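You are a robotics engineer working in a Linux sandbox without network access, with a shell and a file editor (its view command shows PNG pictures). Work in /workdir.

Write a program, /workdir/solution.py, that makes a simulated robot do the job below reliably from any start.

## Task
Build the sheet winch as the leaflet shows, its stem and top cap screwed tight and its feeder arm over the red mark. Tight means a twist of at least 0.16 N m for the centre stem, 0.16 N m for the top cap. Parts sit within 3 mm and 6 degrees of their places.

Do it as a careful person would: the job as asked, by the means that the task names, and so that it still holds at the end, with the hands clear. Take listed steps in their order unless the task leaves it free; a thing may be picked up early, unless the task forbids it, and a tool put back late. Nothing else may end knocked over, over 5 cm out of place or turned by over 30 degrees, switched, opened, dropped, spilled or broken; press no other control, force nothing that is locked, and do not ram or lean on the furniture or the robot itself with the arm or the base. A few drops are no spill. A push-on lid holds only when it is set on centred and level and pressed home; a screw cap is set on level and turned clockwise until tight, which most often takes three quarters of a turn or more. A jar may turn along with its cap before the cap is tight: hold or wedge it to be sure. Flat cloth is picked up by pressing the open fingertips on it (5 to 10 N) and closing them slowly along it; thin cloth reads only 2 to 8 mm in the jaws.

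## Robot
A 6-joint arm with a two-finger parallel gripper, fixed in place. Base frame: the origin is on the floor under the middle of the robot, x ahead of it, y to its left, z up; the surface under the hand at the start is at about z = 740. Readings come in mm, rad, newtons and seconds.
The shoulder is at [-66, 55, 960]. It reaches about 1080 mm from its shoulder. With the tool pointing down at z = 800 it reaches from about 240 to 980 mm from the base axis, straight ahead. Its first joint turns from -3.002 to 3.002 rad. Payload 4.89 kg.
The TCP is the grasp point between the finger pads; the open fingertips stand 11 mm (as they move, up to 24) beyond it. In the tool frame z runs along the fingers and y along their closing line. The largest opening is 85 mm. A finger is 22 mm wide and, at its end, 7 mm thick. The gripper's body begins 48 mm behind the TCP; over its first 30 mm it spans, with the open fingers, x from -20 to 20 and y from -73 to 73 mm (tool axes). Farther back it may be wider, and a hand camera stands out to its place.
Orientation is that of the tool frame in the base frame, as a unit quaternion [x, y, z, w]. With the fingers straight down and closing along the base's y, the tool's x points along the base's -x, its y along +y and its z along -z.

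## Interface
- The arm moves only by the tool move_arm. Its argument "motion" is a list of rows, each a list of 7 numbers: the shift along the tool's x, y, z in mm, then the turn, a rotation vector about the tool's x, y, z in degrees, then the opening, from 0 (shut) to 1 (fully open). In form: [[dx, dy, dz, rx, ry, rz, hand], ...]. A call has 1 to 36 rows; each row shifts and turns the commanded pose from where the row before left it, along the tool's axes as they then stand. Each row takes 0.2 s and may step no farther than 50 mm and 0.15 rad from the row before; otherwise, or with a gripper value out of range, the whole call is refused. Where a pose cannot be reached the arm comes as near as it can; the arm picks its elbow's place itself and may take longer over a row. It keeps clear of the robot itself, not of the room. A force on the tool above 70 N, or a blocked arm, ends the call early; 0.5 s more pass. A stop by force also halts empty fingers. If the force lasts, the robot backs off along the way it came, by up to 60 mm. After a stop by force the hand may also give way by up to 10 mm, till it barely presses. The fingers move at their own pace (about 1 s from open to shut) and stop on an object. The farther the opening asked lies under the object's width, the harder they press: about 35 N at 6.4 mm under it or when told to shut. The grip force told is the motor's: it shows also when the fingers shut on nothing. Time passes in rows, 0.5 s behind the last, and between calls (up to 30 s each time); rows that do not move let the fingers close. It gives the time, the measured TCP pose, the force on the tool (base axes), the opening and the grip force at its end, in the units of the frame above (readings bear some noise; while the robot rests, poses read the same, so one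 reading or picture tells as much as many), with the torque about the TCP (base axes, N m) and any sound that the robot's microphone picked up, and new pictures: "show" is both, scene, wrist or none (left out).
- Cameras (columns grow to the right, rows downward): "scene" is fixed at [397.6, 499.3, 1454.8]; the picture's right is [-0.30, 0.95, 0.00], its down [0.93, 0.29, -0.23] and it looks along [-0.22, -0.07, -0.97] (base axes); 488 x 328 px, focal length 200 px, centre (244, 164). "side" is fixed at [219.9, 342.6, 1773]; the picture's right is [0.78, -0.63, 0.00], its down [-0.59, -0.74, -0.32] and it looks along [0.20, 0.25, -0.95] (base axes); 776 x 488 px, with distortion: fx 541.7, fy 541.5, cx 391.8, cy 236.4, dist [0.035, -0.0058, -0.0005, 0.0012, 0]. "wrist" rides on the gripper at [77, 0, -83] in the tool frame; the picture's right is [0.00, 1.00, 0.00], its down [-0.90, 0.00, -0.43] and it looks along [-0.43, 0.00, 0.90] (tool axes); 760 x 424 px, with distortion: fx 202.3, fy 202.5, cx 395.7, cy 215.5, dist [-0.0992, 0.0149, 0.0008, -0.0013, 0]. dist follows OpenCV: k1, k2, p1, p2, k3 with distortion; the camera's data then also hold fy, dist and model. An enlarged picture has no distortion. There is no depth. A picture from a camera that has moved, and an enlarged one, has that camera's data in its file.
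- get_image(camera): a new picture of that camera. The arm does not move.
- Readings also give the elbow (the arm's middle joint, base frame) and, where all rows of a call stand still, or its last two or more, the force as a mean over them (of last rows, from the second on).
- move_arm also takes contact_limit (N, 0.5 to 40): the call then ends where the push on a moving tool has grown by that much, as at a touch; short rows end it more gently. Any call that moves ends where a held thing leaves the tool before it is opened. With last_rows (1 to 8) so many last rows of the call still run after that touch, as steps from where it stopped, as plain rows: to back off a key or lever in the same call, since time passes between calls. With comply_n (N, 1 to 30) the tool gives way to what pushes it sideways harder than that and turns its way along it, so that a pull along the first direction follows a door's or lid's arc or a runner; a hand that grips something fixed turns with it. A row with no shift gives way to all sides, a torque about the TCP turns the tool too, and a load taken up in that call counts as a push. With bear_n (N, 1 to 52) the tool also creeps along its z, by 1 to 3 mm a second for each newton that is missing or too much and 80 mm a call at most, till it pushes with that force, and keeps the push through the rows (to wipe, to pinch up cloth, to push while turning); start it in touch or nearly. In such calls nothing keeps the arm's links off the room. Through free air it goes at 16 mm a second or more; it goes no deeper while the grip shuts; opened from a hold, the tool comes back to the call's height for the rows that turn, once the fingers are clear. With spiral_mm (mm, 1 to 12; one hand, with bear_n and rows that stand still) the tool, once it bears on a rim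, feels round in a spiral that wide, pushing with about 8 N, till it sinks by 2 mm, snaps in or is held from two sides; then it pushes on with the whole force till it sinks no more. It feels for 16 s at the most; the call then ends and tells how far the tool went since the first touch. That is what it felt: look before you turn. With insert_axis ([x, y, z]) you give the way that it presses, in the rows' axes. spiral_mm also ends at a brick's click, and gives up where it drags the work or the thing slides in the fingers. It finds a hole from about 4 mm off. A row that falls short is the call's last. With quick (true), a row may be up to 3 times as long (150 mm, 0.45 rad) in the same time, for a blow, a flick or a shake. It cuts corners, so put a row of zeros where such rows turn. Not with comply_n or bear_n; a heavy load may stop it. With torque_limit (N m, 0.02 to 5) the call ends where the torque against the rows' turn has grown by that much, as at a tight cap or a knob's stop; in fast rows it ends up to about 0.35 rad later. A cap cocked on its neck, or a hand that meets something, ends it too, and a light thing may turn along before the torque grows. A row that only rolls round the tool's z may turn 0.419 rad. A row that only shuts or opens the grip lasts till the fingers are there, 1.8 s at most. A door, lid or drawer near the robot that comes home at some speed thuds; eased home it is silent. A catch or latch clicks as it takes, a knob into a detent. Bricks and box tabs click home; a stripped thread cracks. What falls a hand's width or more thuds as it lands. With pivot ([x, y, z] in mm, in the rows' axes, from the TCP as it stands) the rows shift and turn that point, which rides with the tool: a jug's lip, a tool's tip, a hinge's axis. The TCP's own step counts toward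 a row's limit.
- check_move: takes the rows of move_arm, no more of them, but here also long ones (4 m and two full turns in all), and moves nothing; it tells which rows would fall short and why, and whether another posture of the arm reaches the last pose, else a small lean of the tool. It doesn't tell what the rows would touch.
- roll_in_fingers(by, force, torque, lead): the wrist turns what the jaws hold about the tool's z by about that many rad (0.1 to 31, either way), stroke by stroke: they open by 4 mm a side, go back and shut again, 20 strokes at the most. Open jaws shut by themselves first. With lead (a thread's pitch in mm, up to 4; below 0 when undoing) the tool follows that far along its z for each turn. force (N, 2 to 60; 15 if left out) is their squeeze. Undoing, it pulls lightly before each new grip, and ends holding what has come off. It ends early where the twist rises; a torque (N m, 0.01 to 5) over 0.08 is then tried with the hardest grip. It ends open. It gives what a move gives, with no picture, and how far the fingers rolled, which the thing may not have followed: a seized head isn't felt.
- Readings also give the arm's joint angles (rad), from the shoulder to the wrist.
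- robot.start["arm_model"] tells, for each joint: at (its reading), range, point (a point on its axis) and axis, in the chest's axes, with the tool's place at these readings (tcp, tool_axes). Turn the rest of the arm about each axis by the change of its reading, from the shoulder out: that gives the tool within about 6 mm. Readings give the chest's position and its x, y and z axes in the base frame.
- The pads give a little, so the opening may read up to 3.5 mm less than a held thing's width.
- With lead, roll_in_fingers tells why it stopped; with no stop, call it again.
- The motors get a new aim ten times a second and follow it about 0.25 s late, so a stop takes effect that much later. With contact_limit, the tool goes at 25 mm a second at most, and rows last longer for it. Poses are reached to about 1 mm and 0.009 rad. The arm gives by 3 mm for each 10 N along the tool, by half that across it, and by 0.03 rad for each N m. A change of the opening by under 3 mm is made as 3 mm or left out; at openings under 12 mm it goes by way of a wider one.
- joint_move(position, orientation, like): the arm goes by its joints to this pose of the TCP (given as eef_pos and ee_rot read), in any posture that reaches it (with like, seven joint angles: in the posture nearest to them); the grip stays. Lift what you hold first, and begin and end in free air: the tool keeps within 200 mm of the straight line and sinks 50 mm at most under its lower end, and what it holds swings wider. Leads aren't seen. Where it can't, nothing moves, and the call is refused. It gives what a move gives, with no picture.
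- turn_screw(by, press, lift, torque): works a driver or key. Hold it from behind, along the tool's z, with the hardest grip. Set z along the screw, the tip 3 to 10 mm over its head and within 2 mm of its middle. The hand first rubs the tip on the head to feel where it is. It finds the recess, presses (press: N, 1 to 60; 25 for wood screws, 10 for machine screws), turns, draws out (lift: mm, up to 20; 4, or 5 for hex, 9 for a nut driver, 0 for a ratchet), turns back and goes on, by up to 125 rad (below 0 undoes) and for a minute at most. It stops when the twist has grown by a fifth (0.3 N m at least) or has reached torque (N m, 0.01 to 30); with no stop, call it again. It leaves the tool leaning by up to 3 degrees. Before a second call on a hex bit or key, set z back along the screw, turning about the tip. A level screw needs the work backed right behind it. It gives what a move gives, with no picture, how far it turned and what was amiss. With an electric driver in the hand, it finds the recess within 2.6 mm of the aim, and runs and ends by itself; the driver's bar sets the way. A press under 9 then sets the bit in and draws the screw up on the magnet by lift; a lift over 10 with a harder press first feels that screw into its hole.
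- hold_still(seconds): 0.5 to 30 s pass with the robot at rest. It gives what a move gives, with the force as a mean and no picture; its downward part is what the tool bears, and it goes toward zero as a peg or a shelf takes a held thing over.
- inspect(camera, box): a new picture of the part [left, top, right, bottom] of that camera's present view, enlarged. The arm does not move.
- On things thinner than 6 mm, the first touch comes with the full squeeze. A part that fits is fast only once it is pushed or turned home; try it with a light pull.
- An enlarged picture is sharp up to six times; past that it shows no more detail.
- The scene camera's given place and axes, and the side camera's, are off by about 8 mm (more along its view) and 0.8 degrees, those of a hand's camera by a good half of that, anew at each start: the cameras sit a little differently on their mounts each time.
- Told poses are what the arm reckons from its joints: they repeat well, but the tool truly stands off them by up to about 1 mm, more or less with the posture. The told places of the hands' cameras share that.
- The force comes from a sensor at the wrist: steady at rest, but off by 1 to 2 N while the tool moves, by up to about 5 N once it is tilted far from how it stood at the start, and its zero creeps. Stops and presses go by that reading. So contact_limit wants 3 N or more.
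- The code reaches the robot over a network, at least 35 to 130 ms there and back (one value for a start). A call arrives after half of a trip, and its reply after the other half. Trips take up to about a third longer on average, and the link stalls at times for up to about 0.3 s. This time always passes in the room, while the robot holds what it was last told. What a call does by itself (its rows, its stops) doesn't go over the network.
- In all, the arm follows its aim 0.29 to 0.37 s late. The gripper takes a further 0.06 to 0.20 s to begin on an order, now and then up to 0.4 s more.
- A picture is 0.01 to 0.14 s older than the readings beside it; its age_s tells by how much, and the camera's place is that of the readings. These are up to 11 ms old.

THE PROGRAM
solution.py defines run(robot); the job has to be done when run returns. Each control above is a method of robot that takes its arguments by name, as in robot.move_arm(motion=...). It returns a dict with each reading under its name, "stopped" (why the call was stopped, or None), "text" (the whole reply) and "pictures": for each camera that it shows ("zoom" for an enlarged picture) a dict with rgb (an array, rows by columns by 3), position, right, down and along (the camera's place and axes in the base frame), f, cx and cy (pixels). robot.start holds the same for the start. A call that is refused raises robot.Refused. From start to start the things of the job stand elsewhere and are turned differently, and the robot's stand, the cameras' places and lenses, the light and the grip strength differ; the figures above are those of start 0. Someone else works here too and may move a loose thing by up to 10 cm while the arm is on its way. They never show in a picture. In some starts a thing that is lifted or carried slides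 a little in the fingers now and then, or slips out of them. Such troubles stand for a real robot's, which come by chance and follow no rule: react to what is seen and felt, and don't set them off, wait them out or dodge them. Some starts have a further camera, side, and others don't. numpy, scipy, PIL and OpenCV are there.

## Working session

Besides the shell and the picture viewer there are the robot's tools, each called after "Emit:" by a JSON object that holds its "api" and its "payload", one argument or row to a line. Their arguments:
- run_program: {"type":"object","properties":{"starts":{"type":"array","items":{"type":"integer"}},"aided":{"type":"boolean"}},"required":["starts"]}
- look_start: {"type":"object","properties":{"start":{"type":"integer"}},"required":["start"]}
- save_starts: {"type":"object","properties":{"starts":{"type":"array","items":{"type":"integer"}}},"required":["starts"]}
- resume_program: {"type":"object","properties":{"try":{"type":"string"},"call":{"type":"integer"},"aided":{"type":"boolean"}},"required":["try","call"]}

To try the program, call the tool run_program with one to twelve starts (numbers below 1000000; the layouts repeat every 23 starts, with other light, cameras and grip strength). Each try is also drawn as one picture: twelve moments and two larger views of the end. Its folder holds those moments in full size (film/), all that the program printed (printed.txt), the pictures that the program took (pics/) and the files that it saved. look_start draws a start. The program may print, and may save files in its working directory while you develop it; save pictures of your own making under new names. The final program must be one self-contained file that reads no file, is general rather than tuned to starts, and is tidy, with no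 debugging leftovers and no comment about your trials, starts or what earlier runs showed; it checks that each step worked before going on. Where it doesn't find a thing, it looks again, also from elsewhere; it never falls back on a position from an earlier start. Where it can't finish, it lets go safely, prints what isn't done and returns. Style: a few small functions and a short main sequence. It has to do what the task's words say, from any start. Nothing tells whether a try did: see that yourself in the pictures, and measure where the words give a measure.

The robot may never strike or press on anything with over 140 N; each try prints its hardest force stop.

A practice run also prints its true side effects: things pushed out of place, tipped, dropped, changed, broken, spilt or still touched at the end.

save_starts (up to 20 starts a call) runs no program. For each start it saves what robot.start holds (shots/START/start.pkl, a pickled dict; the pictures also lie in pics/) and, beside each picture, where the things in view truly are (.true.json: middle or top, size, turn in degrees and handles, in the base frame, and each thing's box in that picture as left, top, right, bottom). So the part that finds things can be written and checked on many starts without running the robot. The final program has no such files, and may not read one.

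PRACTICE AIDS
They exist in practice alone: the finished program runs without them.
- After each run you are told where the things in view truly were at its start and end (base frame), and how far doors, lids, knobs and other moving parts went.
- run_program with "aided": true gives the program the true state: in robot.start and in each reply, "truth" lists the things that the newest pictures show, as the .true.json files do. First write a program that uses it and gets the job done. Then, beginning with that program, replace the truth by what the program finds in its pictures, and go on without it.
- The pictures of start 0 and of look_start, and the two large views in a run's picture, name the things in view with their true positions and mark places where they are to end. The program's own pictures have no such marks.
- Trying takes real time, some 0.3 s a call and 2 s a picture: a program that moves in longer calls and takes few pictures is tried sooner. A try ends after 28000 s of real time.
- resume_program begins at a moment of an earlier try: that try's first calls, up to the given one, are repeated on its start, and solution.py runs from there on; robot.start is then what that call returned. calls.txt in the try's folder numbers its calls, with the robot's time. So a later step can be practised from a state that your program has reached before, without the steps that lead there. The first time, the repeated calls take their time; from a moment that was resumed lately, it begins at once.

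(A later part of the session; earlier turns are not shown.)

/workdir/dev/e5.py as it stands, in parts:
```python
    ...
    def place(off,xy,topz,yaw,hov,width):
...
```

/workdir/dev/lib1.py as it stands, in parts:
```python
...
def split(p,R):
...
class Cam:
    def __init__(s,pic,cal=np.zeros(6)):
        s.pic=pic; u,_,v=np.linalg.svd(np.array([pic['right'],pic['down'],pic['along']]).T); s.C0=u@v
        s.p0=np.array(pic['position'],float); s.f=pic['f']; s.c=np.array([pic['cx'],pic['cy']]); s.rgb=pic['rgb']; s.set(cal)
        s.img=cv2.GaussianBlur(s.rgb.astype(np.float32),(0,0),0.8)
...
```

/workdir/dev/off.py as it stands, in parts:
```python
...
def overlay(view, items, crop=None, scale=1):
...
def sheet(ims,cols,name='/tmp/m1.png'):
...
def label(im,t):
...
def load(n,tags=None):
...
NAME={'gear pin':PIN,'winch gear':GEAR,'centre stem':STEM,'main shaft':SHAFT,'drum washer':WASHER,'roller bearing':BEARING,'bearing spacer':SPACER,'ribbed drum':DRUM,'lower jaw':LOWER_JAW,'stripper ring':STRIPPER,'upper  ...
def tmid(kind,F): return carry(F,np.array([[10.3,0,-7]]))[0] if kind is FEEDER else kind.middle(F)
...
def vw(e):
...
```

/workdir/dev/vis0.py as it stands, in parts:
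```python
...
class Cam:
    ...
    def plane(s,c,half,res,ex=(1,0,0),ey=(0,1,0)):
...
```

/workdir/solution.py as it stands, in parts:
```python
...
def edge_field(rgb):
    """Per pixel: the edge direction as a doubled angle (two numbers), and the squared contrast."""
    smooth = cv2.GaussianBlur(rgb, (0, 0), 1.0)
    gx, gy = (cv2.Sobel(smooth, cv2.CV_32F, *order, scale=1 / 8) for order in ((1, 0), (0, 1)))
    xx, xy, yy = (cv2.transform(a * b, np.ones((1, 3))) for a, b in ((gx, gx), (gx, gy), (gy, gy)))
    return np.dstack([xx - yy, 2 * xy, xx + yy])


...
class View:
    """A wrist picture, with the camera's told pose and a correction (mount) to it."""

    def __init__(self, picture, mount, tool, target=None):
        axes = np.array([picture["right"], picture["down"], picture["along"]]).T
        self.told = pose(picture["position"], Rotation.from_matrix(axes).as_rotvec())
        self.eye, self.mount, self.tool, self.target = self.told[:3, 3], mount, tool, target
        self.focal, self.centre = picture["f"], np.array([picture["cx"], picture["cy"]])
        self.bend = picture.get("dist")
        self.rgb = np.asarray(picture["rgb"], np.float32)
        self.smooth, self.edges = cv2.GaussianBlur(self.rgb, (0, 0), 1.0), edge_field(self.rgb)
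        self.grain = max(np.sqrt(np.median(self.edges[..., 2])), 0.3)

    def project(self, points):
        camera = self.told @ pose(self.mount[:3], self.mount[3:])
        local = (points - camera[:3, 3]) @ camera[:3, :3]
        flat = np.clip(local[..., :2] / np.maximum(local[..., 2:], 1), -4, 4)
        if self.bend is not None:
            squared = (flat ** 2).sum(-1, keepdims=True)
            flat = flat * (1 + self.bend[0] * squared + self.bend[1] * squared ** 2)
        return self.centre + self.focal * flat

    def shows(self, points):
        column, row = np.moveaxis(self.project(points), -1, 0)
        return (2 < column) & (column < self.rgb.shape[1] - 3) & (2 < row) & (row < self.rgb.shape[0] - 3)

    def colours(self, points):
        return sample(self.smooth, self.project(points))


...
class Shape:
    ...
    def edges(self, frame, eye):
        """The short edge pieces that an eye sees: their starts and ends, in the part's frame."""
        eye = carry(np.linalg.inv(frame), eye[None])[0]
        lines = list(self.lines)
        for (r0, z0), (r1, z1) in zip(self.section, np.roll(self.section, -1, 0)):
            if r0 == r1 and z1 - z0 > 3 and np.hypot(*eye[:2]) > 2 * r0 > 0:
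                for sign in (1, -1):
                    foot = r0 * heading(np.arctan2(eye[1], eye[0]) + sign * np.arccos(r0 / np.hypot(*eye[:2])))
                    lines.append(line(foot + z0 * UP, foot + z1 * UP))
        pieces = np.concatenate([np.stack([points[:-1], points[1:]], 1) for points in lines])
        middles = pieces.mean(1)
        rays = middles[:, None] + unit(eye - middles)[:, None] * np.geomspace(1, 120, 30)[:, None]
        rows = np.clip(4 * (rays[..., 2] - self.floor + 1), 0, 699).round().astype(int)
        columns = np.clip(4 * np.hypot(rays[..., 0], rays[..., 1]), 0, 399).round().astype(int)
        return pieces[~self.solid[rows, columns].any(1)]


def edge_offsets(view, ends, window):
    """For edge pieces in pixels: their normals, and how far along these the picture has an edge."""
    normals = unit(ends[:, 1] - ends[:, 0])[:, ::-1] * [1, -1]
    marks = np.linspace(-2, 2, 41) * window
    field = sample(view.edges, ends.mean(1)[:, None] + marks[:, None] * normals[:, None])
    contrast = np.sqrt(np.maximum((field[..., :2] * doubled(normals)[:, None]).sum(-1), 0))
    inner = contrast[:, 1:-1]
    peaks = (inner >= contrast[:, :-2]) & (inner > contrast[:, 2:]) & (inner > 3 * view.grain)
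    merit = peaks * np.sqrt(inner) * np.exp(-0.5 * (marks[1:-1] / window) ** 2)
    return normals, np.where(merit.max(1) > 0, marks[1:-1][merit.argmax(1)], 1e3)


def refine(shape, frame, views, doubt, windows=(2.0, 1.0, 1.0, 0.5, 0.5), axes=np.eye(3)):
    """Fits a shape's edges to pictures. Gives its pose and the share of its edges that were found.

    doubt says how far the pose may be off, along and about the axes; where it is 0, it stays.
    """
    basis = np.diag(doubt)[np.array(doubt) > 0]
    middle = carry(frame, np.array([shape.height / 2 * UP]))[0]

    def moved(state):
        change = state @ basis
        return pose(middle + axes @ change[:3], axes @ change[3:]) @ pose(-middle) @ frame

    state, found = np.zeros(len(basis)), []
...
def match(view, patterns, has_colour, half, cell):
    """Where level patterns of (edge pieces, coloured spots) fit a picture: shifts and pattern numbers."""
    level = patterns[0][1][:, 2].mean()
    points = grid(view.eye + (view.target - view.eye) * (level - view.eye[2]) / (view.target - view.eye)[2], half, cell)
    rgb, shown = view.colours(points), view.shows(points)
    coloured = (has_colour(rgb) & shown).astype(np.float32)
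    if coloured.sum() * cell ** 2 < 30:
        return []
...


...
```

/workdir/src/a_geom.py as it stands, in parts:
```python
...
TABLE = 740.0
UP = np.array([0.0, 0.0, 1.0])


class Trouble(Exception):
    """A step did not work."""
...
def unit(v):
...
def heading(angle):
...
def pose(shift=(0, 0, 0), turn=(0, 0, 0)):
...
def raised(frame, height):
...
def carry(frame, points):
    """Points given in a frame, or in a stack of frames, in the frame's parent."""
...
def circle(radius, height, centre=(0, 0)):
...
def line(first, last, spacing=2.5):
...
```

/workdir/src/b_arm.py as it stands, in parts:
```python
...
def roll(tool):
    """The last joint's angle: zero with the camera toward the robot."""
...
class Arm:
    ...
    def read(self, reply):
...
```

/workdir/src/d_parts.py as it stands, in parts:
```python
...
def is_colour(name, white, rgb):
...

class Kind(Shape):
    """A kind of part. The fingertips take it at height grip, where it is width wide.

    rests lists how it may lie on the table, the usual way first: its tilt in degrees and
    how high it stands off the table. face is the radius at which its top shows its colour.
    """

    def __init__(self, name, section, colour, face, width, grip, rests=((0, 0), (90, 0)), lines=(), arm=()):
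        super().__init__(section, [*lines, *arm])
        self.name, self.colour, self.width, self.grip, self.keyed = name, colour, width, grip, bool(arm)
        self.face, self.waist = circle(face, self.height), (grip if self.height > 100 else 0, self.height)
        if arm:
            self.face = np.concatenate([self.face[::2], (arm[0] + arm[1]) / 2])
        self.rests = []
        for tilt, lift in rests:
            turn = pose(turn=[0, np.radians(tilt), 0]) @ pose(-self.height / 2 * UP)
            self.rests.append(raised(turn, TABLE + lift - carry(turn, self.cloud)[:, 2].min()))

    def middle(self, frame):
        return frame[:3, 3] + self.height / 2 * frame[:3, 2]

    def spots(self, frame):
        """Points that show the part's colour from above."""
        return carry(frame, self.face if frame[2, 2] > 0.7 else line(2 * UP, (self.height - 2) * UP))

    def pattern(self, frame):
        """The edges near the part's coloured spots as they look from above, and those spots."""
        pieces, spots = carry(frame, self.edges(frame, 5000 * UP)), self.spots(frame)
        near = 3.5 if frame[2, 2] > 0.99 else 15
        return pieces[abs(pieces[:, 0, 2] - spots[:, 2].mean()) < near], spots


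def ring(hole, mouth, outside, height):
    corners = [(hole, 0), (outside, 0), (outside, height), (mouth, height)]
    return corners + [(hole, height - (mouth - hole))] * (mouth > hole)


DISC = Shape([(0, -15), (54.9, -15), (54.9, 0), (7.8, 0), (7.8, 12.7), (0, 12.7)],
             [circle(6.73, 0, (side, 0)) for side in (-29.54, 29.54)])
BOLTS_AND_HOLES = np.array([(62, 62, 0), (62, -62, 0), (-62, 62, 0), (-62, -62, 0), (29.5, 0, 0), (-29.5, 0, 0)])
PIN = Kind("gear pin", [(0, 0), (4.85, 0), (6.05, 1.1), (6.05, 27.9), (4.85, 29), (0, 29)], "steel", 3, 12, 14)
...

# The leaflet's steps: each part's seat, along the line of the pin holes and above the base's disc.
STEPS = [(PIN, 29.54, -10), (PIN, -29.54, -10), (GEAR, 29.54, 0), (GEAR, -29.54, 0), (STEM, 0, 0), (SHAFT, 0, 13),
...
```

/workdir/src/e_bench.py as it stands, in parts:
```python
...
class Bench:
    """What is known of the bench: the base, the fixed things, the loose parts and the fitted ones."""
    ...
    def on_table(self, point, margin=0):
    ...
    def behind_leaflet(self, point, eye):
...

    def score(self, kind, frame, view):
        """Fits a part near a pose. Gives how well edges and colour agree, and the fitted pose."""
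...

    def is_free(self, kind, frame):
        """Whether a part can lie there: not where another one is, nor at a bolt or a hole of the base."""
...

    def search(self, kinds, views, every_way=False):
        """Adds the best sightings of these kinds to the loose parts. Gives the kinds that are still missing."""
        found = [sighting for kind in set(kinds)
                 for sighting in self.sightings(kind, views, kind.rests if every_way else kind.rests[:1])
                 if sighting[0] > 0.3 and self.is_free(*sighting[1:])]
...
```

View /tmp/m1.png

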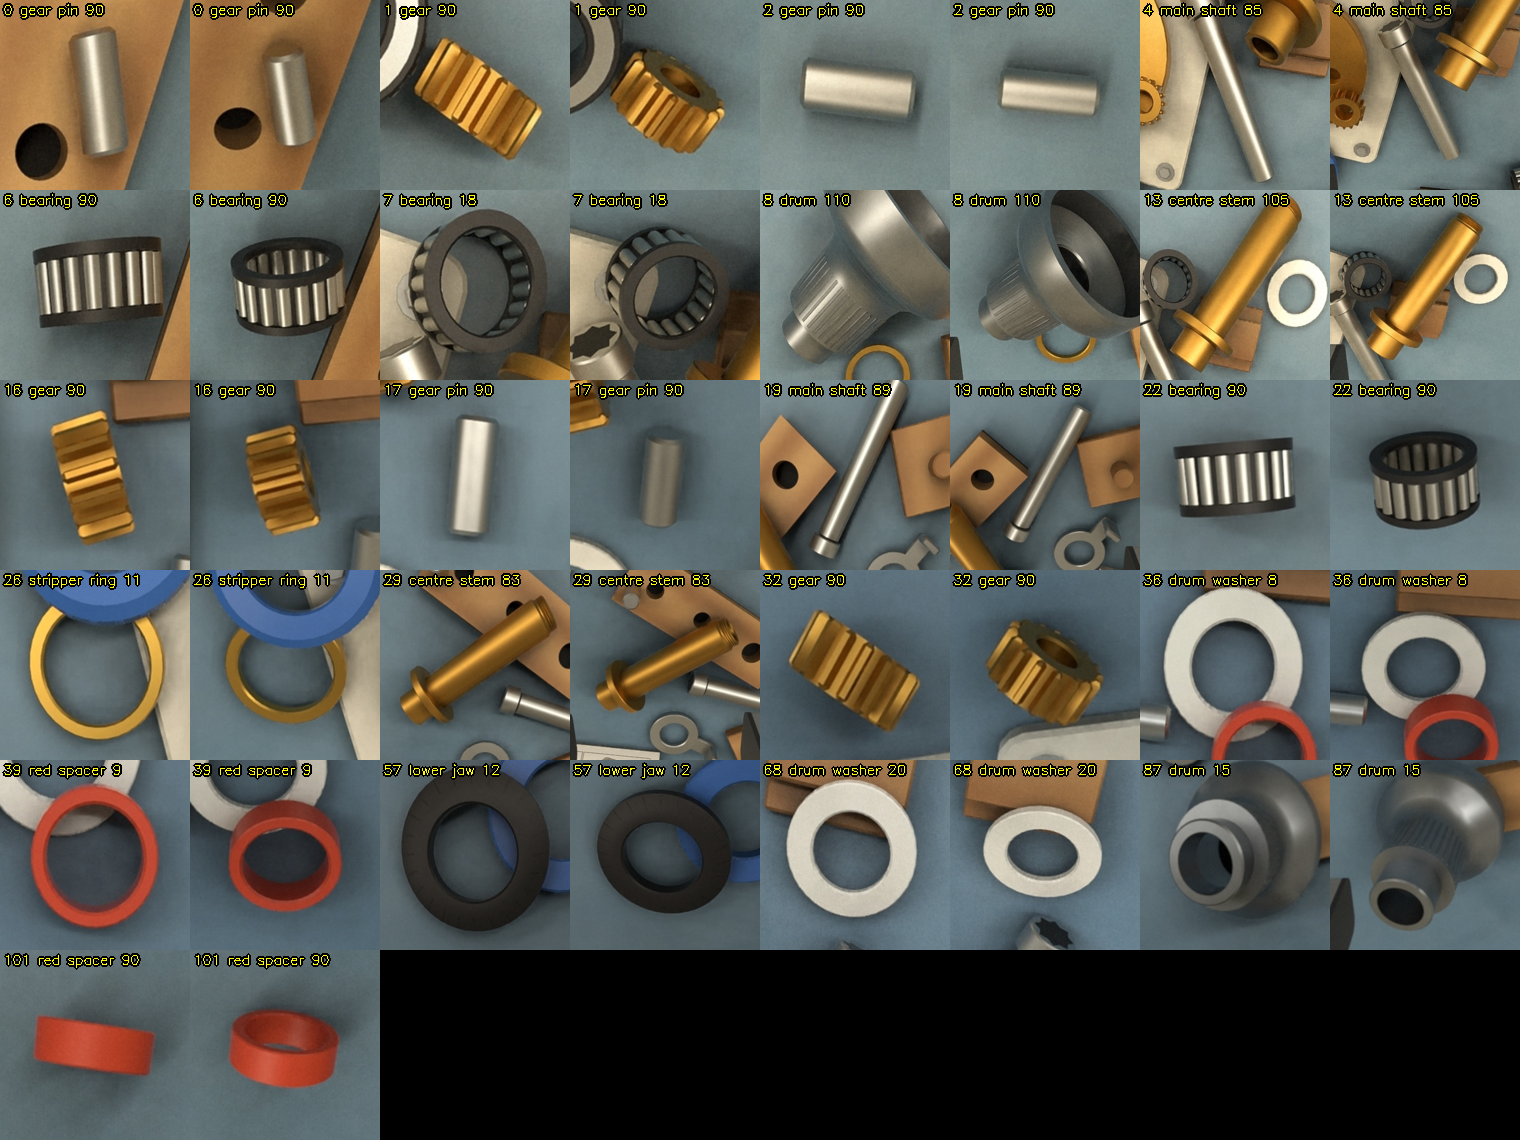

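```bash
cd /workdir; cp -r src src_v1; cat > src/c_view.py <<'E'
# ---------------------------------------------------------------- pictures

def edge_field(rgb):
    """Per pixel: the edge direction as a doubled angle (two numbers), and the squared contrast."""
    smooth = cv2.GaussianBlur(rgb, (0, 0), 1.0)
    gx, gy = (cv2.Sobel(smooth, cv2.CV_32F, *order, scale=1 / 8) for order in ((1, 0), (0, 1)))
    xx, xy, yy = (cv2.transform(a * b, np.ones((1, 3))) for a, b in ((gx, gx), (gx, gy), (gy, gy)))
    return np.dstack([xx - yy, 2 * xy, xx + yy])


def doubled(vectors):
    x, y = np.moveaxis(unit(vectors), -1, 0)
    return np.stack([x * x - y * y, 2 * x * y], -1)


def sample(image, pixels):
    return cv2.remap(image, pixels.astype(np.float32), None, cv2.INTER_LINEAR, borderMode=cv2.BORDER_REPLICATE)


class View:
    """A wrist picture, with the camera's told pose and a correction (mount) to it."""

    def __init__(self, picture, mount, tool, target=None):
        axes = np.array([picture["right"], picture["down"], picture["along"]]).T
        self.told = pose(picture["position"], Rotation.from_matrix(axes).as_rotvec())
        self.eye, self.mount, self.tool, self.target = self.told[:3, 3], mount, tool, target
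        self.focal, self.centre = picture["f"], np.array([picture["cx"], picture["cy"]])
        self.bend = picture.get("dist")
        self.rgb = np.asarray(picture["rgb"], np.float32)
        self.smooth, self.edges = cv2.GaussianBlur(self.rgb, (0, 0), 1.0), edge_field(self.rgb)
        self.grain = max(np.sqrt(np.median(self.edges[..., 2])), 0.3)
        self.depth = np.full(self.rgb.shape[:2], FAR, np.float32)

    def project(self, points):
        camera = self.told @ pose(self.mount[:3], self.mount[3:])
        local = (points - camera[:3, 3]) @ camera[:3, :3]
        flat = np.clip(local[..., :2] / np.maximum(local[..., 2:], 1), -4, 4)
        if self.bend is not None:
            squared = (flat ** 2).sum(-1, keepdims=True)
            flat = flat * (1 + self.bend[0] * squared + self.bend[1] * squared ** 2)
        return self.centre + self.focal * flat

    def shows(self, points):
        column, row = np.moveaxis(self.project(points), -1, 0)
        return (2 < column) & (column < self.rgb.shape[1] - 3) & (2 < row) & (row < self.rgb.shape[0] - 3)

    def colours(self, points):
        return sample(self.smooth, self.project(points))

    def onto(self, level, points):
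        """Where the lines of sight through the points meet a level plane."""
        return self.eye + (points - self.eye) * (level - self.eye[2]) / (points - self.eye)[..., 2:]

    def cover(self, cloud):
        """Notes how far away known things are in each pixel."""
        cloud = cloud[self.shows(cloud)]
        self.depth[:] = FAR
        columns, rows = self.project(cloud).round().astype(int).T
        np.minimum.at(self.depth, (rows, columns), np.linalg.norm(cloud - self.eye, axis=1))
        size = int(3 * self.focal / np.linalg.norm(self.target - self.eye))
        self.depth = cv2.erode(self.depth, cv2.getStructuringElement(cv2.MORPH_ELLIPSE, (2 * size + 1,) * 2))

    def hides(self, points):
        return sample(self.depth, self.project(points)[None].round())[0] < np.linalg.norm(points - self.eye, axis=1) - 5


class Shape:
    """A turned part: its section as (radius, height) corners, further edges as polylines, and boxes on it."""

    def __init__(self, section, lines=(), boxes=()):
        self.section, self.boxes = np.array(section, float), np.array(boxes, float)
        self.radius, self.height = self.section.max(0)
        self.floor = self.section[:, 1].min()
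        lines = list(lines) + [edge for low, high in self.boxes for edge in box_edges(low, high)]
        self.lines = [circle(*corner) for corner in self.section if corner[0]] + lines
        self.sides = list(zip(self.section, np.roll(self.section, -1, 0)))
        self.cloud = np.concatenate([circle(*rim) for a, b in self.sides if a[0] or b[0] for rim in line(a, b, 5)] + lines)
        self.solid = np.zeros((700, 400), np.uint8)
        cv2.fillPoly(self.solid, [np.int32(np.round(4 * (self.section - [0, self.floor - 1])))], 1)
        self.solid = cv2.erode(self.solid, np.ones((3, 3)))
        points = np.random.default_rng(0).uniform(self.cloud.min(0), self.cloud.max(0), (1500, 3))
        self.core = points[self.contains(points)]

    def contains(self, points):
        rows = np.clip(4 * (points[..., 2] - self.floor + 1), 0, 699).round().astype(int)
        columns = np.clip(4 * np.hypot(points[..., 0], points[..., 1]), 0, 399).round().astype(int)
        inside = self.solid[rows, columns] > 0
        for low, high in self.boxes:
            inside |= ((low + 0.25 < points) & (points < high - 0.25)).all(-1)
        return inside

    def in_sight(self, points, frame, eye):
        """Which of its points the part itself does not hide from an eye."""
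        eye = carry(np.linalg.inv(frame), eye[None])[0]
        return ~self.contains(points[:, None] + unit(eye - points)[:, None] * RAY[:, None]).any(1)

    def edges(self, frame, eye):
        """The short edge pieces that an eye sees: their starts and ends, in the part's frame."""
        x, y, _ = carry(np.linalg.inv(frame), eye[None])[0]
        lines = list(self.lines)
        for (r0, z0), (r1, z1) in self.sides:
            if r0 == r1 and z1 - z0 > 3 and np.hypot(x, y) > 2 * r0 > 0:
                for sign in (1, -1):
                    foot = r0 * heading(np.arctan2(y, x) + sign * np.arccos(r0 / np.hypot(x, y)))
                    lines.append(line(foot + z0 * UP, foot + z1 * UP))
        pieces = np.concatenate([np.stack([points[:-1], points[1:]], 1) for points in lines])
        return pieces[self.in_sight(pieces.mean(1), frame, eye)]


def edge_offsets(view, ends, window):
    """For edge pieces in pixels: their normals, and how far along these the picture has an edge."""
    normals = unit(ends[:, 1] - ends[:, 0])[:, ::-1] * [1, -1]
    marks = np.linspace(-2, 2, 41) * window
    field = sample(view.edges, ends.mean(1)[:, None] + marks[:, None] * normals[:, None])
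    contrast = np.sqrt(np.maximum((field[..., :2] * doubled(normals)[:, None]).sum(-1), 0))
    inner = contrast[:, 1:-1]
    peaks = (inner >= contrast[:, :-2]) & (inner > contrast[:, 2:]) & (inner > 3 * view.grain)
    merit = peaks * np.sqrt(inner) * np.exp(-0.5 * (marks[1:-1] / window) ** 2)
    return normals, np.where(merit.max(1) > 0, marks[1:-1][merit.argmax(1)], FAR)


def refine(shape, frame, views, doubt, windows=(2.0, 1.0, 1.0, 0.5, 0.5), axes=np.eye(3)):
    """Fits a shape's edges to pictures. Gives its pose and the share of its edges that were found.

    doubt says how far the pose may be off, along and about the axes; where it is 0, it stays.
    """
    basis = np.diag(doubt)[np.array(doubt) > 0]
    middle = carry(frame, np.array([shape.height / 2 * UP]))[0]

    def moved(state):
        change = state @ basis
        return pose(middle + axes @ change[:3], axes @ change[3:]) @ pose(-middle) @ frame

    state = np.zeros(len(basis))
    for window in windows:
        slopes, gaps, found, due = [np.eye(len(basis))], [-state], 0, 0
        frames = [moved(state + nudge) for nudge in 0.01 * np.eye(len(basis) + 1, len(basis), -1)]
        for view in views:
            pieces = shape.edges(frames[0], view.eye)
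            starts = carry(frames[0], pieces[:, 0])
            ends = view.project(carry(np.array(frames)[:, None], pieces))
            scale = view.focal / np.linalg.norm(view.eye - middle)
            width = max(window * scale, 1.2)
            normals, offsets = edge_offsets(view, ends[0], width)
            hidden = view.hides(starts)
            offsets[hidden | ~view.shows(starts)] = FAR
            weights = (offsets < FAR) / np.sqrt(1 + (2 * offsets / width) ** 2) / width
            slopes.append((((ends[1:] - ends[0]).mean(2) * normals).sum(-1) * weights).T / 0.01)
            gaps.append(offsets * weights)
            found += np.sum(abs(offsets) < max(0.3 * scale, 1.0))
            due += len(pieces) * max(1 - hidden.mean(), 0.4)
        state = state + np.linalg.lstsq(np.concatenate(slopes), np.concatenate(gaps), rcond=None)[0]
    return moved(state), found / due


class Plan:
    """A picture redrawn on a level square, in which patterns of edges and coloured spots are looked for."""

    def __init__(self, view, middle, half, cell, has_colour):
        self.points, self.cell = grid(middle, half, cell), cell
        rgb, shown = view.colours(self.points), view.shows(self.points)
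        field = edge_field(rgb)
        self.field = field[..., :2] / (field[..., 2:] + (3 * view.grain) ** 2) * shown[..., None]
        self.coloured = (has_colour(rgb) & shown).astype(np.float32)

    def correlate(self, image, points, weights):
        cells = np.round(points[:, :2] / self.cell).astype(int)
        size = abs(cells).max()
        kernel = np.zeros((2 * size + 1, 2 * size + 1), np.float32)
        np.add.at(kernel, tuple(cells.T[::-1] + size), weights / len(cells))
        return cv2.filter2D(image, -1, kernel, borderType=cv2.BORDER_CONSTANT)

    def fit(self, pieces, spots):
        """How well a pattern fits when it is shifted to each of the points."""
        across = -doubled((pieces[:, 1] - pieces[:, 0])[:, :2])
        edges = sum(self.correlate(self.field[..., k], pieces.mean(1), across[:, k]) for k in (0, 1))
        return edges * self.correlate(self.coloured, spots, 1.0) ** 2


def peaks(image, least, most):
    """The places of an image's highest peaks."""
    places = np.argwhere((image == cv2.dilate(image, np.ones((11, 11)))) & (image > least))
    return sorted(map(tuple, places), key=lambda place: -image[place])[:most]


def match(view, patterns, has_colour, half, cell):
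    """Where level patterns of (edge pieces, coloured spots) fit a picture: shifts and pattern numbers."""
    plan = Plan(view, view.onto(patterns[0][1][:, 2].mean(), view.target), half, cell, has_colour)
    if plan.coloured.sum() * cell ** 2 < 30:
        return []
    left, top, width, height = cv2.boundingRect(cv2.dilate(np.uint8(plan.coloured), np.ones((15, 15))))
    crop = np.s_[top:top + height, left:left + width]
    plan.points, plan.field, plan.coloured = plan.points[crop], plan.field[crop], plan.coloured[crop]
    fits = np.array([plan.fit(*pattern) for pattern in patterns])
    return [(plan.points[peak] * [1, 1, 0], fits[:, peak[0], peak[1]].argmax()) for peak in peaks(fits.max(0), 0.2, 6)]


E
python - <<'E'
s=open('src/a_geom.py').read()
s=s.replace("UP = np.array([0.0, 0.0, 1.0])\n","UP = np.array([0.0, 0.0, 1.0])\nFAR = 5000.0\nRAY = np.geomspace(1, 120, 30)\n")
s=s.rstrip('\n')+'''


def box_edges(low, high):
    corners = [np.where(choice, high, low) for choice in np.ndindex(2, 2, 2)]
    return [line(a, b, 1.2) for a in corners for b in corners if (a != b).sum() == 1 and (a <= b).all()]


def grid(centre, half, cell):
    """Points of a level square, rows along y and columns along x."""
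    marks = np.arange(-half, half + cell / 2, cell)
    return np.dstack([*np.meshgrid(marks, marks), np.zeros((len(marks),) * 2)]) + centre


'''
open('src/a_geom.py','w').write(s)
s=open('src/d_parts.py').read()
a=s.index('class Kind'); b=s.index("# The leaflet's steps")
s=s[:a]+'''class Kind(Shape):
    """A kind of part. The fingertips take it at height grip, where it is width wide.

    Its top shows the first of its colours at the radius face, the rest of it the last one.
    rest is how it usually lies: its tilt in degrees, and how high it stands off the table.
    """

    def __init__(self, name, section, colours, face, width, grip, rest=(0, 0), reversible=False, **details):
        super().__init__(section, **details)
        self.name, self.colours, self.width, self.grip = name, colours.split(), width, grip
        self.reversible, self.keyed = reversible, len(self.boxes) > 0
        self.waist = (grip if self.height > 100 else 0, self.height)
        self.face = circle(face, self.height)
        self.skin = np.concatenate([circle(*rim)[::2] for a, b in self.sides for rim in line(a, b, 10)[1:-1] or [(a + b) / 2]
                                    if 0 < rim[0] and rim[1] < self.height - 1.5]) if False else self.make_skin()
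        self.reach = np.linalg.norm(self.cloud - self.height / 2 * UP, axis=1).max()
        self.rest = raised(self.tilted(rest[0]), TABLE + rest[1])

    def make_skin(self):
        rims = [rim for a, b in self.sides if np.hypot(*(a - b)) > 3 for rim in (line(a, b, 10)[1:] + line(a, b, 10)[:-1]) / 2]
        return np.concatenate([circle(*rim)[::2] for rim in rims if rim[0] > 0 and rim[1] < self.height])

    def tilted(self, tilt, spin=0):
        """The part standing on the origin, spun about its axis and tilted by so many degrees."""
        turn = pose(turn=[0, np.radians(tilt), 0]) @ pose(-self.height / 2 * UP, np.radians(spin) * UP)
        return raised(turn, -carry(turn, self.cloud)[:, 2].min())

    def attitudes(self):
        """All the ways that the part may lie, standing on the origin."""
        count = int(np.clip(self.reach, 24, 60))
        return [pose(turn=angle * UP) @ self.tilted(tilt, spin)
                for tilt in range(0, 91 if self.reversible else 181, 15)
                for spin in range(0, 360, 90 if self.keyed and tilt % 180 else 360)
                for angle in np.arange(count if tilt % 180 or self.keyed else 1) * 2 * np.pi / count]

    def middle(self, frame):
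        return frame[:3, 3] + self.height / 2 * frame[:3, 2]

    def spots(self, frame):
        """Points that show the part's colour from above, when it rests as usual."""
        return carry(frame, self.face if frame[2, 2] > 0.7 else line(2 * UP, (self.height - 2) * UP))

    def pattern(self, frame):
        """The edges near the part's coloured spots as they look from above, and those spots."""
        pieces, spots = carry(frame, self.edges(frame, FAR * UP)), self.spots(frame)
        near = 3.5 if frame[2, 2] > 0.99 else 15
        return pieces[abs(pieces[:, 0, 2] - spots[:, 2].mean()) < near], spots


def ring(hole, mouth, outside, height):
    corners = [(hole, 0), (outside, 0), (outside, height), (mouth, height)]
    return corners + [(hole, height - (mouth - hole))] * (mouth > hole)


DISC = Shape([(0, -15), (54.9, -15), (54.9, 0), (7.8, 0), (7.8, 12.7), (0, 12.7)],
             [circle(6.73, 0, (side, 0)) for side in (-29.54, 29.54)])
BOLTS_AND_HOLES = np.array([(62, 62, 0), (62, -62, 0), (-62, 62, 0), (-62, -62, 0), (29.5, 0, 0), (-29.5, 0, 0)])
PIN = Kind("gear pin", [(0, 0), (4.85, 0), (6.05, 1.1), (6.05, 27.9), (4.85, 29), (0, 29)], "steel grey", 3, 12, 14,
           reversible=True)
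GEAR = Kind("gear", ring(6.55, 7.3, 12.25, 14), "brass", 9.8, 28.5, 2.5, reversible=True)
STEM = Kind("centre stem", [(9.2, 0), (13.2, 0), (13.2, 20), (23.9, 20), (23.9, 25.8), (13.2, 25.8), (13.2, 118.8),
                            (11.5, 118.8), (11.5, 126), (9.2, 126)], "brass", 10.4, 26.4, 52, (96.2, 0))
SHAFT = Kind("main shaft", [(0, 0), (8.5, 0), (8.5, 115.3), (11.4, 115.3), (11.4, 126.3), (10.65, 127), (0, 127)],
             "grey", 5, 22.8, 116, (0, 4))
WASHER = Kind("drum washer", ring(14.15, 15, 23.5, 4), "white grey", 19, 47, 0.5, (0, 14), reversible=True)
BEARING = Kind("bearing", ring(14.85, 14.85, 18.85, 20), "black grey", 16.8, 37.7, 5, reversible=True,
               lines=[circle(18.85, 3.5), circle(18.85, 16.5)])
SPACER = Kind("red spacer", ring(14.1, 14.9, 18.2, 12), "red", 16.5, 36.4, 2, reversible=True)
DRUM = Kind("drum", [(49, 0), (52.1, 0), (52.1, 19), (28.1, 47), (28.1, 87), (20.1, 87), (20.1, 109.2), (19.05, 110),
                     (14.5, 110), (14.5, 90), (19.5, 90), (19.5, 30), (49, 16)], "steel grey", 16.8, 40, 90)
LOWER_JAW = Kind("lower jaw", [(20.65, 0), (35.05, 0), (35.05, 6.1), (21.7, 9), (20.65, 8)], "black", 28, 70, 1)
STRIPPER = Kind("stripper ring", ring(20.6, 21.4, 25.8, 6), "brass", 23.5, 51.6, 1, reversible=True)
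UPPER_JAW = Kind("upper jaw", [(20.7, 0), (31, 0), (35.1, 3), (35.1, 9), (34.15, 10), (21.6, 10), (20.7, 9)], "blue", 28, 70, 2)
FEEDER = Kind("feeder arm", ring(14.1, 14.95, 23.65, 7.5), "steel grey", 19, 47.3, 0, (-19, 0),
              boxes=[[(22, -6.65, 0), (43, 6.65, 7.5)], [(39, -6.65, -21.5), (44, 6.65, 0)]])
CAP = Kind("top cap", ring(12.65, 13.45, 22.1, 19), "steel black", 17.5, 44, 4, lines=[circle(14.95, 19), circle(20.15, 19)])

'''+s[b:]
s=s.replace('''np.concatenate([circle(*rim)[::2] for a, b in self.sides for rim in line(a, b, 10)[1:-1] or [(a + b) / 2]
                                    if 0 < rim[0] and rim[1] < self.height - 1.5]) if False else ''','')
open('src/d_parts.py','w').write(s)

s=open('src/e_bench.py').read()
a=s.index('    def score(self'); b=s.index('    def is_free(')
s=s[:a]+'''    def is_colour(self, name):
        return lambda rgb: is_colour(name, self.white, rgb)

    def score(self, kind, frame, view):
        """Fits a part near a pose. Gives how well edges and colour agree, and the fitted pose."""
        swing = 0.08 * (frame[2, 2] < 0.999)
        fits = [refine(kind, frame @ pose(slide * UP), [view], [2, 2, 2, swing, swing, 2 * swing],
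                       (4, 3, 2, 1, 1, 0.5) if swing else (2, 1, 1, 0.5))
                for slide in ((0, -6, 6, -12, 12) if frame[2, 2] < 0.7 else (0,))]
        frame, share = max(fits, key=lambda fit: fit[1])
        return share * self.colour_share(kind, frame, [view]) ** 2, frame

    def colour_share(self, kind, frame, views):
        """The share of the part's surface that has the right colour in the pictures."""
        right, due = 0, 1
        for view in views:
            for points, colour, weight in ((kind.face, kind.colours[0], 3), (kind.skin, kind.colours[-1], 1)):
                spots = carry(frame, points)
                due_here = kind.in_sight(points, frame, view.eye) & ~view.hides(spots)
                right += weight * np.sum(due_here & view.shows(spots) & self.is_colour(colour)(view.colours(spots[None]))[0])
                due += weight * due_here.sum()
        return right / due

    def sightings(self, kind, views):
        """Every likely pose of a kind of part that rests as usual, as (score, kind, pose)."""
        turns = [pose(turn=angle * UP) @ kind.rest for angle in np.radians(range(0, 360, 6 if kind.rest[2, 2] < 0.999 else 360))]
        patterns, found = [kind.pattern(turn) for turn in turns], []
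        for view in views:
            for shift, which in match(view, patterns, self.is_colour(kind.colours[0]), 330, 1.25 if len(turns) == 1 else 2):
                frame = pose(shift) @ turns[which]
                if self.on_table(kind.middle(frame)) and not self.behind_leaflet(kind.spots(frame).mean(0), view.eye):
                    score, frame = self.score(kind, frame, view)
                    found.append((score, kind, frame))
        return found

    def guesses(self, kind, views, place):
        """Poses of a part that lies any way round near a place, the likeliest first."""
        cell, level = np.clip(kind.reach / 25, 1, 2), place[2] + 10
        feet = np.array([grid(place + lift * UP, 45, cell) for lift in range(-8, 24, 3)])
        plans = [Plan(view, view.onto(level, place + 8 * UP), 2 * kind.reach + 55, cell,
                      self.is_colour("grey" if len(kind.colours) > 1 else kind.colours[0])) for view in views]
        cells = [(view.onto(level, np.concatenate(feet)) - plan.points[0, 0])[..., :2] / cell for view, plan in zip(views, plans)]
        surface, found = np.concatenate([kind.face, kind.skin]), []
        for attitude in kind.attitudes():
            frame, fit = pose(place + 8 * UP) @ attitude, 0
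            for view, plan, lookup in zip(views, plans, cells):
                pattern = kind.edges(frame, view.eye), surface[kind.in_sight(surface, frame, view.eye)]
                pieces, spots = (view.onto(level, carry(frame, points)) - view.onto(level, place + 8 * UP) for points in pattern)
                fit = fit + sample(plan.fit(pieces, spots), lookup).reshape(feet.shape[:3])
            for row, column in peaks(fit.max(0), 0.1, 3):
                lift = fit[:, row, column].argmax()
                found.append((fit[lift, row, column], pose(feet[lift, row, column]) @ attitude))
        return [frame for _, frame in sorted(found, key=lambda guess: -guess[0])]

'''+s[b:]
s=s.replace("def search(self, kinds, views, every_way=False):","def search(self, kinds, views):").replace("self.sightings(kind, views, kind.rests if every_way else kind.rests[:1])","self.sightings(kind, views)")
open('src/e_bench.py','w').write(s)
E
cat > dev/t21.py <<'E'
exec(open('dev/off.py').read())
D=pickle.load(open('data/close.pkl','rb'))
sel=sys.argv[1].split(','); ims=[]; out={}
for i,d in enumerate(D):
    t=d['truth']; k=NAME[t['name']]
    if not (k.name in sel or str(i) in sel or sel==['all'] or sel==[f'm{i%2}']): continue
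    b=Bench(*d['bench']); V=[vw(e) for e in d['views']]; place=np.r_[V[0].target[:2],TABLE]
    t0=time.time(); G=b.guesses(k,V,place); t1=time.time()
    R=[]
    for g in G[:16]:
        F,sh=refine(k,g,V,[3,3,3,.15,.15,.15],(3,2,2,1,1,.5,.5)); R.append((sh*b.colour_share(k,F,V)**2,sh,F,len(R)))
    R.sort(key=lambda r:-r[0])
    if not R: print(i,k.name,'none'); continue
    def err(F):
        tilt=np.degrees(np.arccos(F[2,2])); e=min(abs(tilt-t['tilt']),abs(180-tilt-t['tilt'])) if k.reversible else abs(tilt-t['tilt'])
        return np.linalg.norm(tmid(k,F)-t['centre']),e
    ok=[err(r[2])[0]<4 and err(r[2])[1]<8 for r in R]
    bad=[r[0] for r,o in zip(R,ok) if not o]; good=[r[0] for r,o in zip(R,ok) if o]
    s,sh,F,n=R[0]; out[i]=(s,F,ok[0])
    print(i,k.name,t['tilt'],'OK ' if ok[0] else 'BAD',f'score {s:.2f} edge {sh:.2f} rank {n} good {max(good+[0]):.2f} bad {max(bad+[0]):.2f} err %.1f %.1f'%err(F),f'dz {tmid(k,F)[2]-t["centre"][2]:.1f} t {t1-t0:.1f} {time.time()-t1:.1f}',flush=True)
    for v in V: ims.append(label(overlay(v,[(k,F)],(np.array(t['centre'],float),k.reach+10,int(sys.argv[2]) if len(sys.argv)>2 else 250),2),f"{i} {s:.2f}"))
pickle.dump(out,open(f'/tmp/fit_{sel[0]}.pkl','wb'))
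if len(ims)<40: sheet(ims,int(sys.argv[3]) if len(sys.argv)>3 else 6)
E
export OMP_NUM_THREADS=1; (python dev/t21.py m0 > /tmp/m0.txt 2>&1 &); python dev/t21.py m1 > /tmp/m1.txt 2>&1; sleep 20; cat /tmp/m0.txt /tmp/m1.txt | sort -k2,3 -s | cut -c1-130
```

```text
38 bearing 0 OK  score 0.42 edge 0.68 rank 0 good 0.42 bad 0.12 err 0.7 1.3 dz 0.6 t 2.5 0.5
70 bearing 0 OK  score 0.49 edge 0.73 rank 4 good 0.49 bad 0.35 err 1.6 1.9 dz 1.3 t 2.3 0.7
84 bearing 0 OK  score 0.41 edge 0.60 rank 0 good 0.41 bad 0.13 err 0.5 2.2 dz 0.4 t 2.5 0.6
37 bearing 0 BAD score 0.14 edge 0.35 rank 0 good 0.00 bad 0.14 err 13.3 1.0 dz 13.2 t 2.3 0.6
53 bearing 0 OK  score 0.47 edge 0.65 rank 9 good 0.47 bad 0.01 err 1.0 1.5 dz 0.9 t 2.3 0.5
69 bearing 0 OK  score 0.45 edge 0.69 rank 3 good 0.45 bad 0.12 err 1.1 1.7 dz 0.9 t 2.3 0.6
99 bearing 0 OK  score 0.43 edge 0.69 rank 0 good 0.43 bad 0.16 err 1.4 1.5 dz 0.9 t 2.7 0.9
7 bearing 18 BAD score 0.01 edge 0.13 rank 7 good 0.00 bad 0.01 err 39.1 11.7 dz -4.5 t 2.3 0.6
21 bearing 180 OK  score 0.52 edge 0.75 rank 15 good 0.52 bad 0.18 err 1.6 1.9 dz 1.3 t 2.5 0.6
85 bearing 180 OK  score 0.40 edge 0.62 rank 0 good 0.40 bad 0.10 err 1.7 2.5 dz 1.3 t 2.5 0.6
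6 bearing 90 OK  score 0.21 edge 0.42 rank 1 good 0.21 bad 0.13 err 1.4 2.5 dz -0.1 t 2.5 0.6
22 bearing 90 OK  score 0.30 edge 0.78 rank 4 good 0.30 bad 0.06 err 1.6 0.1 dz 1.5 t 2.6 0.6
54 bearing 90 BAD score 0.01 edge 0.16 rank 7 good 0.00 bad 0.01 err 49.7 73.0 dz -8.0 t 2.7 0.6
76 centre stem 90 OK  score 0.15 edge 0.33 rank 0 good 0.15 bad 0.13 err 1.6 0.6 dz 1.3 t 14.2 1.1
13 centre stem 105 OK  score 0.29 edge 0.77 rank 0 good 0.29 bad 0.11 err 1.2 0.0 dz 0.4 t 13.3 0.8
29 centre stem 83 OK  score 0.24 edge 0.43 rank 1 good 0.24 bad 0.19 err 3.4 2.1 dz -2.6 t 12.2 0.7
45 centre stem 96 OK  score 0.18 edge 0.51 rank 0 good 0.18 bad 0.14 err 2.6 1.8 dz 2.0 t 12.1 0.8
61 centre stem 85 OK  score 0.34 edge 0.75 rank 0 good 0.34 bad 0.13 err 1.3 0.0 dz 1.0 t 11.9 0.7
107 centre stem 96 OK  score 0.18 edge 0.43 rank 2 good 0.18 bad 0.09 err 2.0 3.9 dz 1.6 t 12.9 0.7
24 drum 0 BAD score 0.07 edge 0.18 rank 0 good 0.00 bad 0.07 err 8.4 0.7 dz -7.3 t 16.9 1.0
40 drum 0 OK  score 0.06 edge 0.16 rank 0 good 0.06 bad 0.06 err 3.4 0.8 dz -0.2 t 15.9 1.0
56 drum 0 BAD score 0.10 edge 0.25 rank 3 good 0.00 bad 0.10 err 9.9 13.9 dz 6.5 t 16.2 1.0
72 drum 0 BAD score 0.08 edge 0.19 rank 10 good 0.00 bad 0.08 err 16.0 15.2 dz 9.8 t 16.9 1.0
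8 drum 110 OK  score 0.06 edge 0.17 rank 0 good 0.06 bad 0.05 err 1.7 4.4 dz -0.7 t 17.7 1.0
87 drum 15 BAD score 0.08 edge 0.22 rank 1 good 0.04 bad 0.08 err 6.0 0.2 dz -5.9 t 16.7 1.1
20 drum washer 180 OK  score 0.67 edge 0.68 rank 0 good 0.67 bad 0.00 err 1.3 1.0 dz 1.1 t 2.5 0.5
36 drum washer 8 OK  score 0.45 edge 0.66 rank 11 good 0.45 bad 0.22 err 1.6 0.0 dz 1.1 t 2.3 0.5
52 drum washer 180 OK  score 0.68 edge 0.70 rank 2 good 0.68 bad 0.00 err 0.9 2.3 dz 0.7 t 2.3 0.5
68 drum washer 20 OK  score 0.65 edge 0.65 rank 0 good 0.65 bad 0.00 err 1.4 0.3 dz 0.6 t 2.6 0.5
5 drum washer 0 OK  score 0.64 edge 0.64 rank 8 good 0.64 bad 0.00 err 2.4 2.7 dz 1.8 t 2.4 0.5
83 drum washer 180 OK  score 0.29 edge 0.49 rank 14 good 0.29 bad 0.16 err 0.9 3.3 dz 0.4 t 2.4 0.5
12 feeder arm 90 BAD score 0.09 edge 0.33 rank 13 good 0.07 bad 0.09 err 6.5 1.2 dz 6.5 t 35.9 0.9
28 feeder arm 180 BAD score 0.31 edge 0.34 rank 12 good 0.18 bad 0.31 err 26.7 174.1 dz -19.3 t 33.6 0.9
44 feeder arm 180 BAD score 0.39 edge 0.47 rank 0 good 0.25 bad 0.39 err 20.0 172.8 dz -19.9 t 33.2 0.9
60 feeder arm 19 BAD score 0.26 edge 0.27 rank 3 good 0.26 bad 0.26 err 3.2 10.4 dz 1.3 t 34.7 0.9
75 feeder arm 180 BAD score 0.34 edge 0.40 rank 2 good 0.21 bad 0.34 err 19.2 171.2 dz -18.9 t 34.1 0.9
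91 feeder arm 19 OK  score 0.40 edge 0.48 rank 1 good 0.40 bad 0.25 err 1.9 0.5 dz 1.8 t 35.4 1.0
18 gear 0 OK  score 0.55 edge 0.70 rank 12 good 0.55 bad 0.41 err 1.4 1.6 dz 1.1 t 2.3 0.4
48 gear 0 OK  score 0.53 edge 0.75 rank 15 good 0.53 bad 0.43 err 1.6 1.0 dz 1.3 t 2.2 0.4
50 gear 0 OK  score 0.60 edge 0.75 rank 13 good 0.60 bad 0.46 err 1.4 0.1 dz 1.3 t 1.9 0.4
3 gear 0 OK  score 0.60 edge 0.73 rank 1 good 0.60 bad 0.47 err 1.6 0.5 dz 1.1 t 1.8 0.4
81 gear 0 OK  score 0.44 edge 0.60 rank 9 good 0.44 bad 0.30 err 1.1 1.4 dz 1.0 t 2.1 0.4
34 gear 180 OK  score 0.49 edge 0.70 rank 8 good 0.49 bad 0.38 err 0.9 1.0 dz -0.1 t 2.3 0.3
66 gear 180 OK  score 0.51 edge 0.70 rank 4 good 0.51 bad 0.35 err 1.5 0.9 dz 0.6 t 2.1 0.4
16 gear 90 OK  score 0.10 edge 0.73 rank 5 good 0.10 bad 0.08 err 3.5 3.2 dz 3.3 t 1.8 0.3
32 gear 90 OK  score 0.19 edge 0.63 rank 0 good 0.19 bad 0.12 err 2.6 1.1 dz 2.3 t 2.1 0.3
1 gear 90 OK  score 0.18 edge 0.64 rank 0 good 0.18 bad 0.14 err 2.1 2.1 dz 2.0 t 2.5 0.3
79 gear 90 OK  score 0.15 edge 0.46 rank 11 good 0.15 bad 0.11 err 3.4 3.8 dz 2.7 t 2.3 0.4
95 gear 90 OK  score 0.15 edge 0.67 rank 0 good 0.15 bad 0.11 err 2.8 0.5 dz 2.6 t 2.6 0.4
64 gear none
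0 gear pin 90 BAD score 0.24 edge 0.29 rank 0 good 0.00 bad 0.24 err 10.6 74.1 dz -8.4 t 2.2 0.3
2 gear pin 90 BAD score 0.25 edge 0.31 rank 13 good 0.15 bad 0.25 err 3.1 31.3 dz -3.0 t 2.0 0.3
78 gear pin 90 BAD score 0.29 edge 0.35 rank 7 good 0.08 bad 0.29 err 2.2 41.4 dz 0.4 t 2.6 0.5
80 gear pin 90 BAD score 0.30 edge 0.35 rank 0 good 0.00 bad 0.30 err 0.9 42.1 dz 0.9 t 2.5 0.5
15 gear pin 0 OK  score 0.53 edge 0.81 rank 8 good 0.53 bad 0.32 err 1.4 2.2 dz 1.4 t 1.8 0.3
17 gear pin 90 BAD score 0.22 edge 0.26 rank 3 good 0.00 bad 0.22 err 3.7 28.5 dz 3.4 t 2.0 0.5
31 gear pin 90 BAD score 0.28 edge 0.29 rank 3 good 0.00 bad 0.28 err 40.8 1.5 dz 10.2 t 1.8 0.3
33 gear pin 90 BAD score 0.24 edge 0.30 rank 0 good 0.03 bad 0.24 err 2.9 30.0 dz -2.4 t 2.6 0.3
47 gear pin 90 BAD score 0.25 edge 0.30 rank 10 good 0.00 bad 0.25 err 2.7 32.2 dz 2.5 t 1.9 0.3
49 gear pin 90 BAD score 0.29 edge 0.34 rank 9 good 0.00 bad 0.29 err 7.7 75.2 dz 5.7 t 2.0 0.3
63 gear pin 0 OK  score 0.46 edge 0.63 rank 15 good 0.46 bad 0.29 err 1.8 3.4 dz 0.2 t 1.9 0.3
65 gear pin 90 BAD score 0.29 edge 0.29 rank 3 good 0.00 bad 0.29 err 49.9 85.7 dz 17.0 t 1.7 0.3
88 lower jaw 0 OK  score 0.59 edge 0.76 rank 0 good 0.59 bad 0.25 err 1.6 0.5 dz 1.5 t 5.8 0.5
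9 lower jaw 0 OK  score 0.58 edge 0.74 rank 9 good 0.58 bad 0.30 err 1.6 0.5 dz 1.3 t 5.7 0.6
25 lower jaw 0 OK  score 0.59 edge 0.75 rank 8 good 0.59 bad 0.29 err 2.1 0.4 dz 1.9 t 6.5 0.8
41 lower jaw 0 OK  score 0.59 edge 0.75 rank 0 good 0.59 bad 0.00 err 1.6 0.5 dz 1.5 t 6.1 0.8
57 lower jaw 12 OK  score 0.59 edge 0.75 rank 7 good 0.59 bad 0.27 err 1.6 0.0 dz 1.5 t 5.8 0.5
73 lower jaw 0 OK  score 0.66 edge 0.84 rank 10 good 0.66 bad 0.00 err 1.7 0.1 dz 1.4 t 5.4 0.5
103 lower jaw 0 OK  score 0.42 edge 0.69 rank 0 good 0.42 bad 0.32 err 1.4 0.5 dz 1.3 t 7.4 0.9
4 main shaft 85 BAD score 0.16 edge 0.20 rank 2 good 0.00 bad 0.16 err 41.9 19.2 dz 7.4 t 10.5 0.5
82 main shaft 88 OK  score 0.22 edge 0.41 rank 7 good 0.22 bad 0.16 err 1.7 3.5 dz 1.4 t 10.9 0.5
19 main shaft 89 OK  score 0.20 edge 0.40 rank 3 good 0.20 bad 0.16 err 2.9 2.1 dz -0.3 t 10.6 0.5
35 main shaft 89 BAD score 0.14 edge 0.28 rank 9 good 0.00 bad 0.14 err 6.6 15.3 dz 5.9 t 10.4 0.5
51 main shaft 94 OK  score 0.43 edge 0.66 rank 5 good 0.43 bad 0.17 err 0.6 0.3 dz 0.5 t 10.2 0.4
67 main shaft 89 BAD score 0.12 edge 0.26 rank 5 good 0.08 bad 0.12 err 10.4 13.6 dz 9.6 t 9.9 0.5
97 main shaft 0 BAD score 0.19 edge 0.45 rank 0 good 0.00 bad 0.19 err 5.4 1.5 dz -5.3 t 12.4 0.5
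86 red spacer 0 OK  score 0.62 edge 0.73 rank 10 good 0.62 bad 0.21 err 0.7 0.8 dz 0.6 t 2.6 0.5
23 red spacer 180 OK  score 0.60 edge 0.72 rank 4 good 0.60 bad 0.00 err 1.6 0.7 dz 1.4 t 2.4 0.5
39 red spacer 9 OK  score 0.56 edge 0.72 rank 5 good 0.56 bad 0.15 err 0.6 0.5 dz -0.1 t 2.5 0.5
55 red spacer 180 OK  score 0.58 edge 0.68 rank 2 good 0.58 bad 0.20 err 1.1 0.7 dz 1.1 t 2.4 0.5
71 red spacer 0 OK  score 0.61 edge 0.72 rank 12 good 0.61 bad 0.29 err 1.3 0.4 dz 0.7 t 2.4 0.5
101 red spacer 90 OK  score 0.50 edge 0.66 rank 0 good 0.50 bad 0.11 err 1.0 0.6 dz 0.9 t 3.4 0.5
10 stripper ring 0 OK  score 0.32 edge 0.59 rank 6 good 0.32 bad 0.00 err 1.3 1.0 dz 0.6 t 3.0 0.5
26 stripper ring 11 OK  score 0.20 edge 0.46 rank 7 good 0.20 bad 0.12 err 1.6 0.6 dz 1.3 t 2.7 0.6
42 stripper ring 0 OK  score 0.45 edge 0.61 rank 15 good 0.45 bad 0.00 err 1.0 0.8 dz 0.4 t 2.6 0.5
58 stripper ring 0 OK  score 0.40 edge 0.57 rank 14 good 0.40 bad 0.00 err 1.1 1.3 dz 0.9 t 2.8 0.5
74 stripper ring 180 OK  score 0.47 edge 0.64 rank 9 good 0.47 bad 0.00 err 1.1 0.9 dz 0.6 t 3.2 0.6
89 stripper ring 0 OK  score 0.40 edge 0.54 rank 0 good 0.40 bad 0.27 err 0.8 1.4 dz 0.5 t 2.8 0.6
14 top cap 0 OK  score 0.57 edge 0.82 rank 0 good 0.57 bad 0.27 err 2.1 0.7 dz 1.8 t 4.8 0.6
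30 top cap 0 OK  score 0.47 edge 0.76 rank 2 good 0.47 bad 0.29 err 2.7 0.6 dz 2.5 t 4.7 0.6
46 top cap 0 OK  score 0.52 edge 0.84 rank 3 good 0.52 bad 0.26 err 1.3 0.1 dz 0.9 t 4.8 0.6
62 top cap 143 OK  score 0.32 edge 0.53 rank 11 good 0.32 bad 0.11 err 1.2 0.2 dz 0.4 t 4.7 0.5
77 top cap 0 OK  score 0.56 edge 0.82 rank 10 good 0.56 bad 0.18 err 2.4 0.7 dz 1.9 t 4.6 0.6
93 top cap 180 BAD score 0.16 edge 0.36 rank 10 good 0.11 bad 0.16 err 19.2 6.9 dz 19.1 t 5.0 0.5
90 upper jaw 12 OK  score 0.58 edge 0.64 rank 9 good 0.58 bad 0.00 err 1.2 0.3 dz 1.2 t 5.8 0.6
11 upper jaw 10 OK  score 0.64 edge 0.70 rank 1 good 0.64 bad 0.21 err 1.4 0.0 dz 1.0 t 6.5 0.8
27 upper jaw 166 BAD score 0.48 edge 0.54 rank 13 good 0.46 bad 0.48 err 1.3 152.8 dz 0.9 t 6.2 0.6
43 upper jaw 0 OK  score 0.69 edge 0.71 rank 0 good 0.69 bad 0.33 err 1.2 0.4 dz 0.4 t 5.9 0.7
59 upper jaw 0 OK  score 0.26 edge 0.50 rank 4 good 0.26 bad 0.16 err 1.1 0.3 dz 1.1 t 5.7 0.6
105 upper jaw 172 OK  score 0.55 edge 0.57 rank 1 good 0.55 bad 0.48 err 1.0 0.9 dz -0.3 t 6.4 0.7
```

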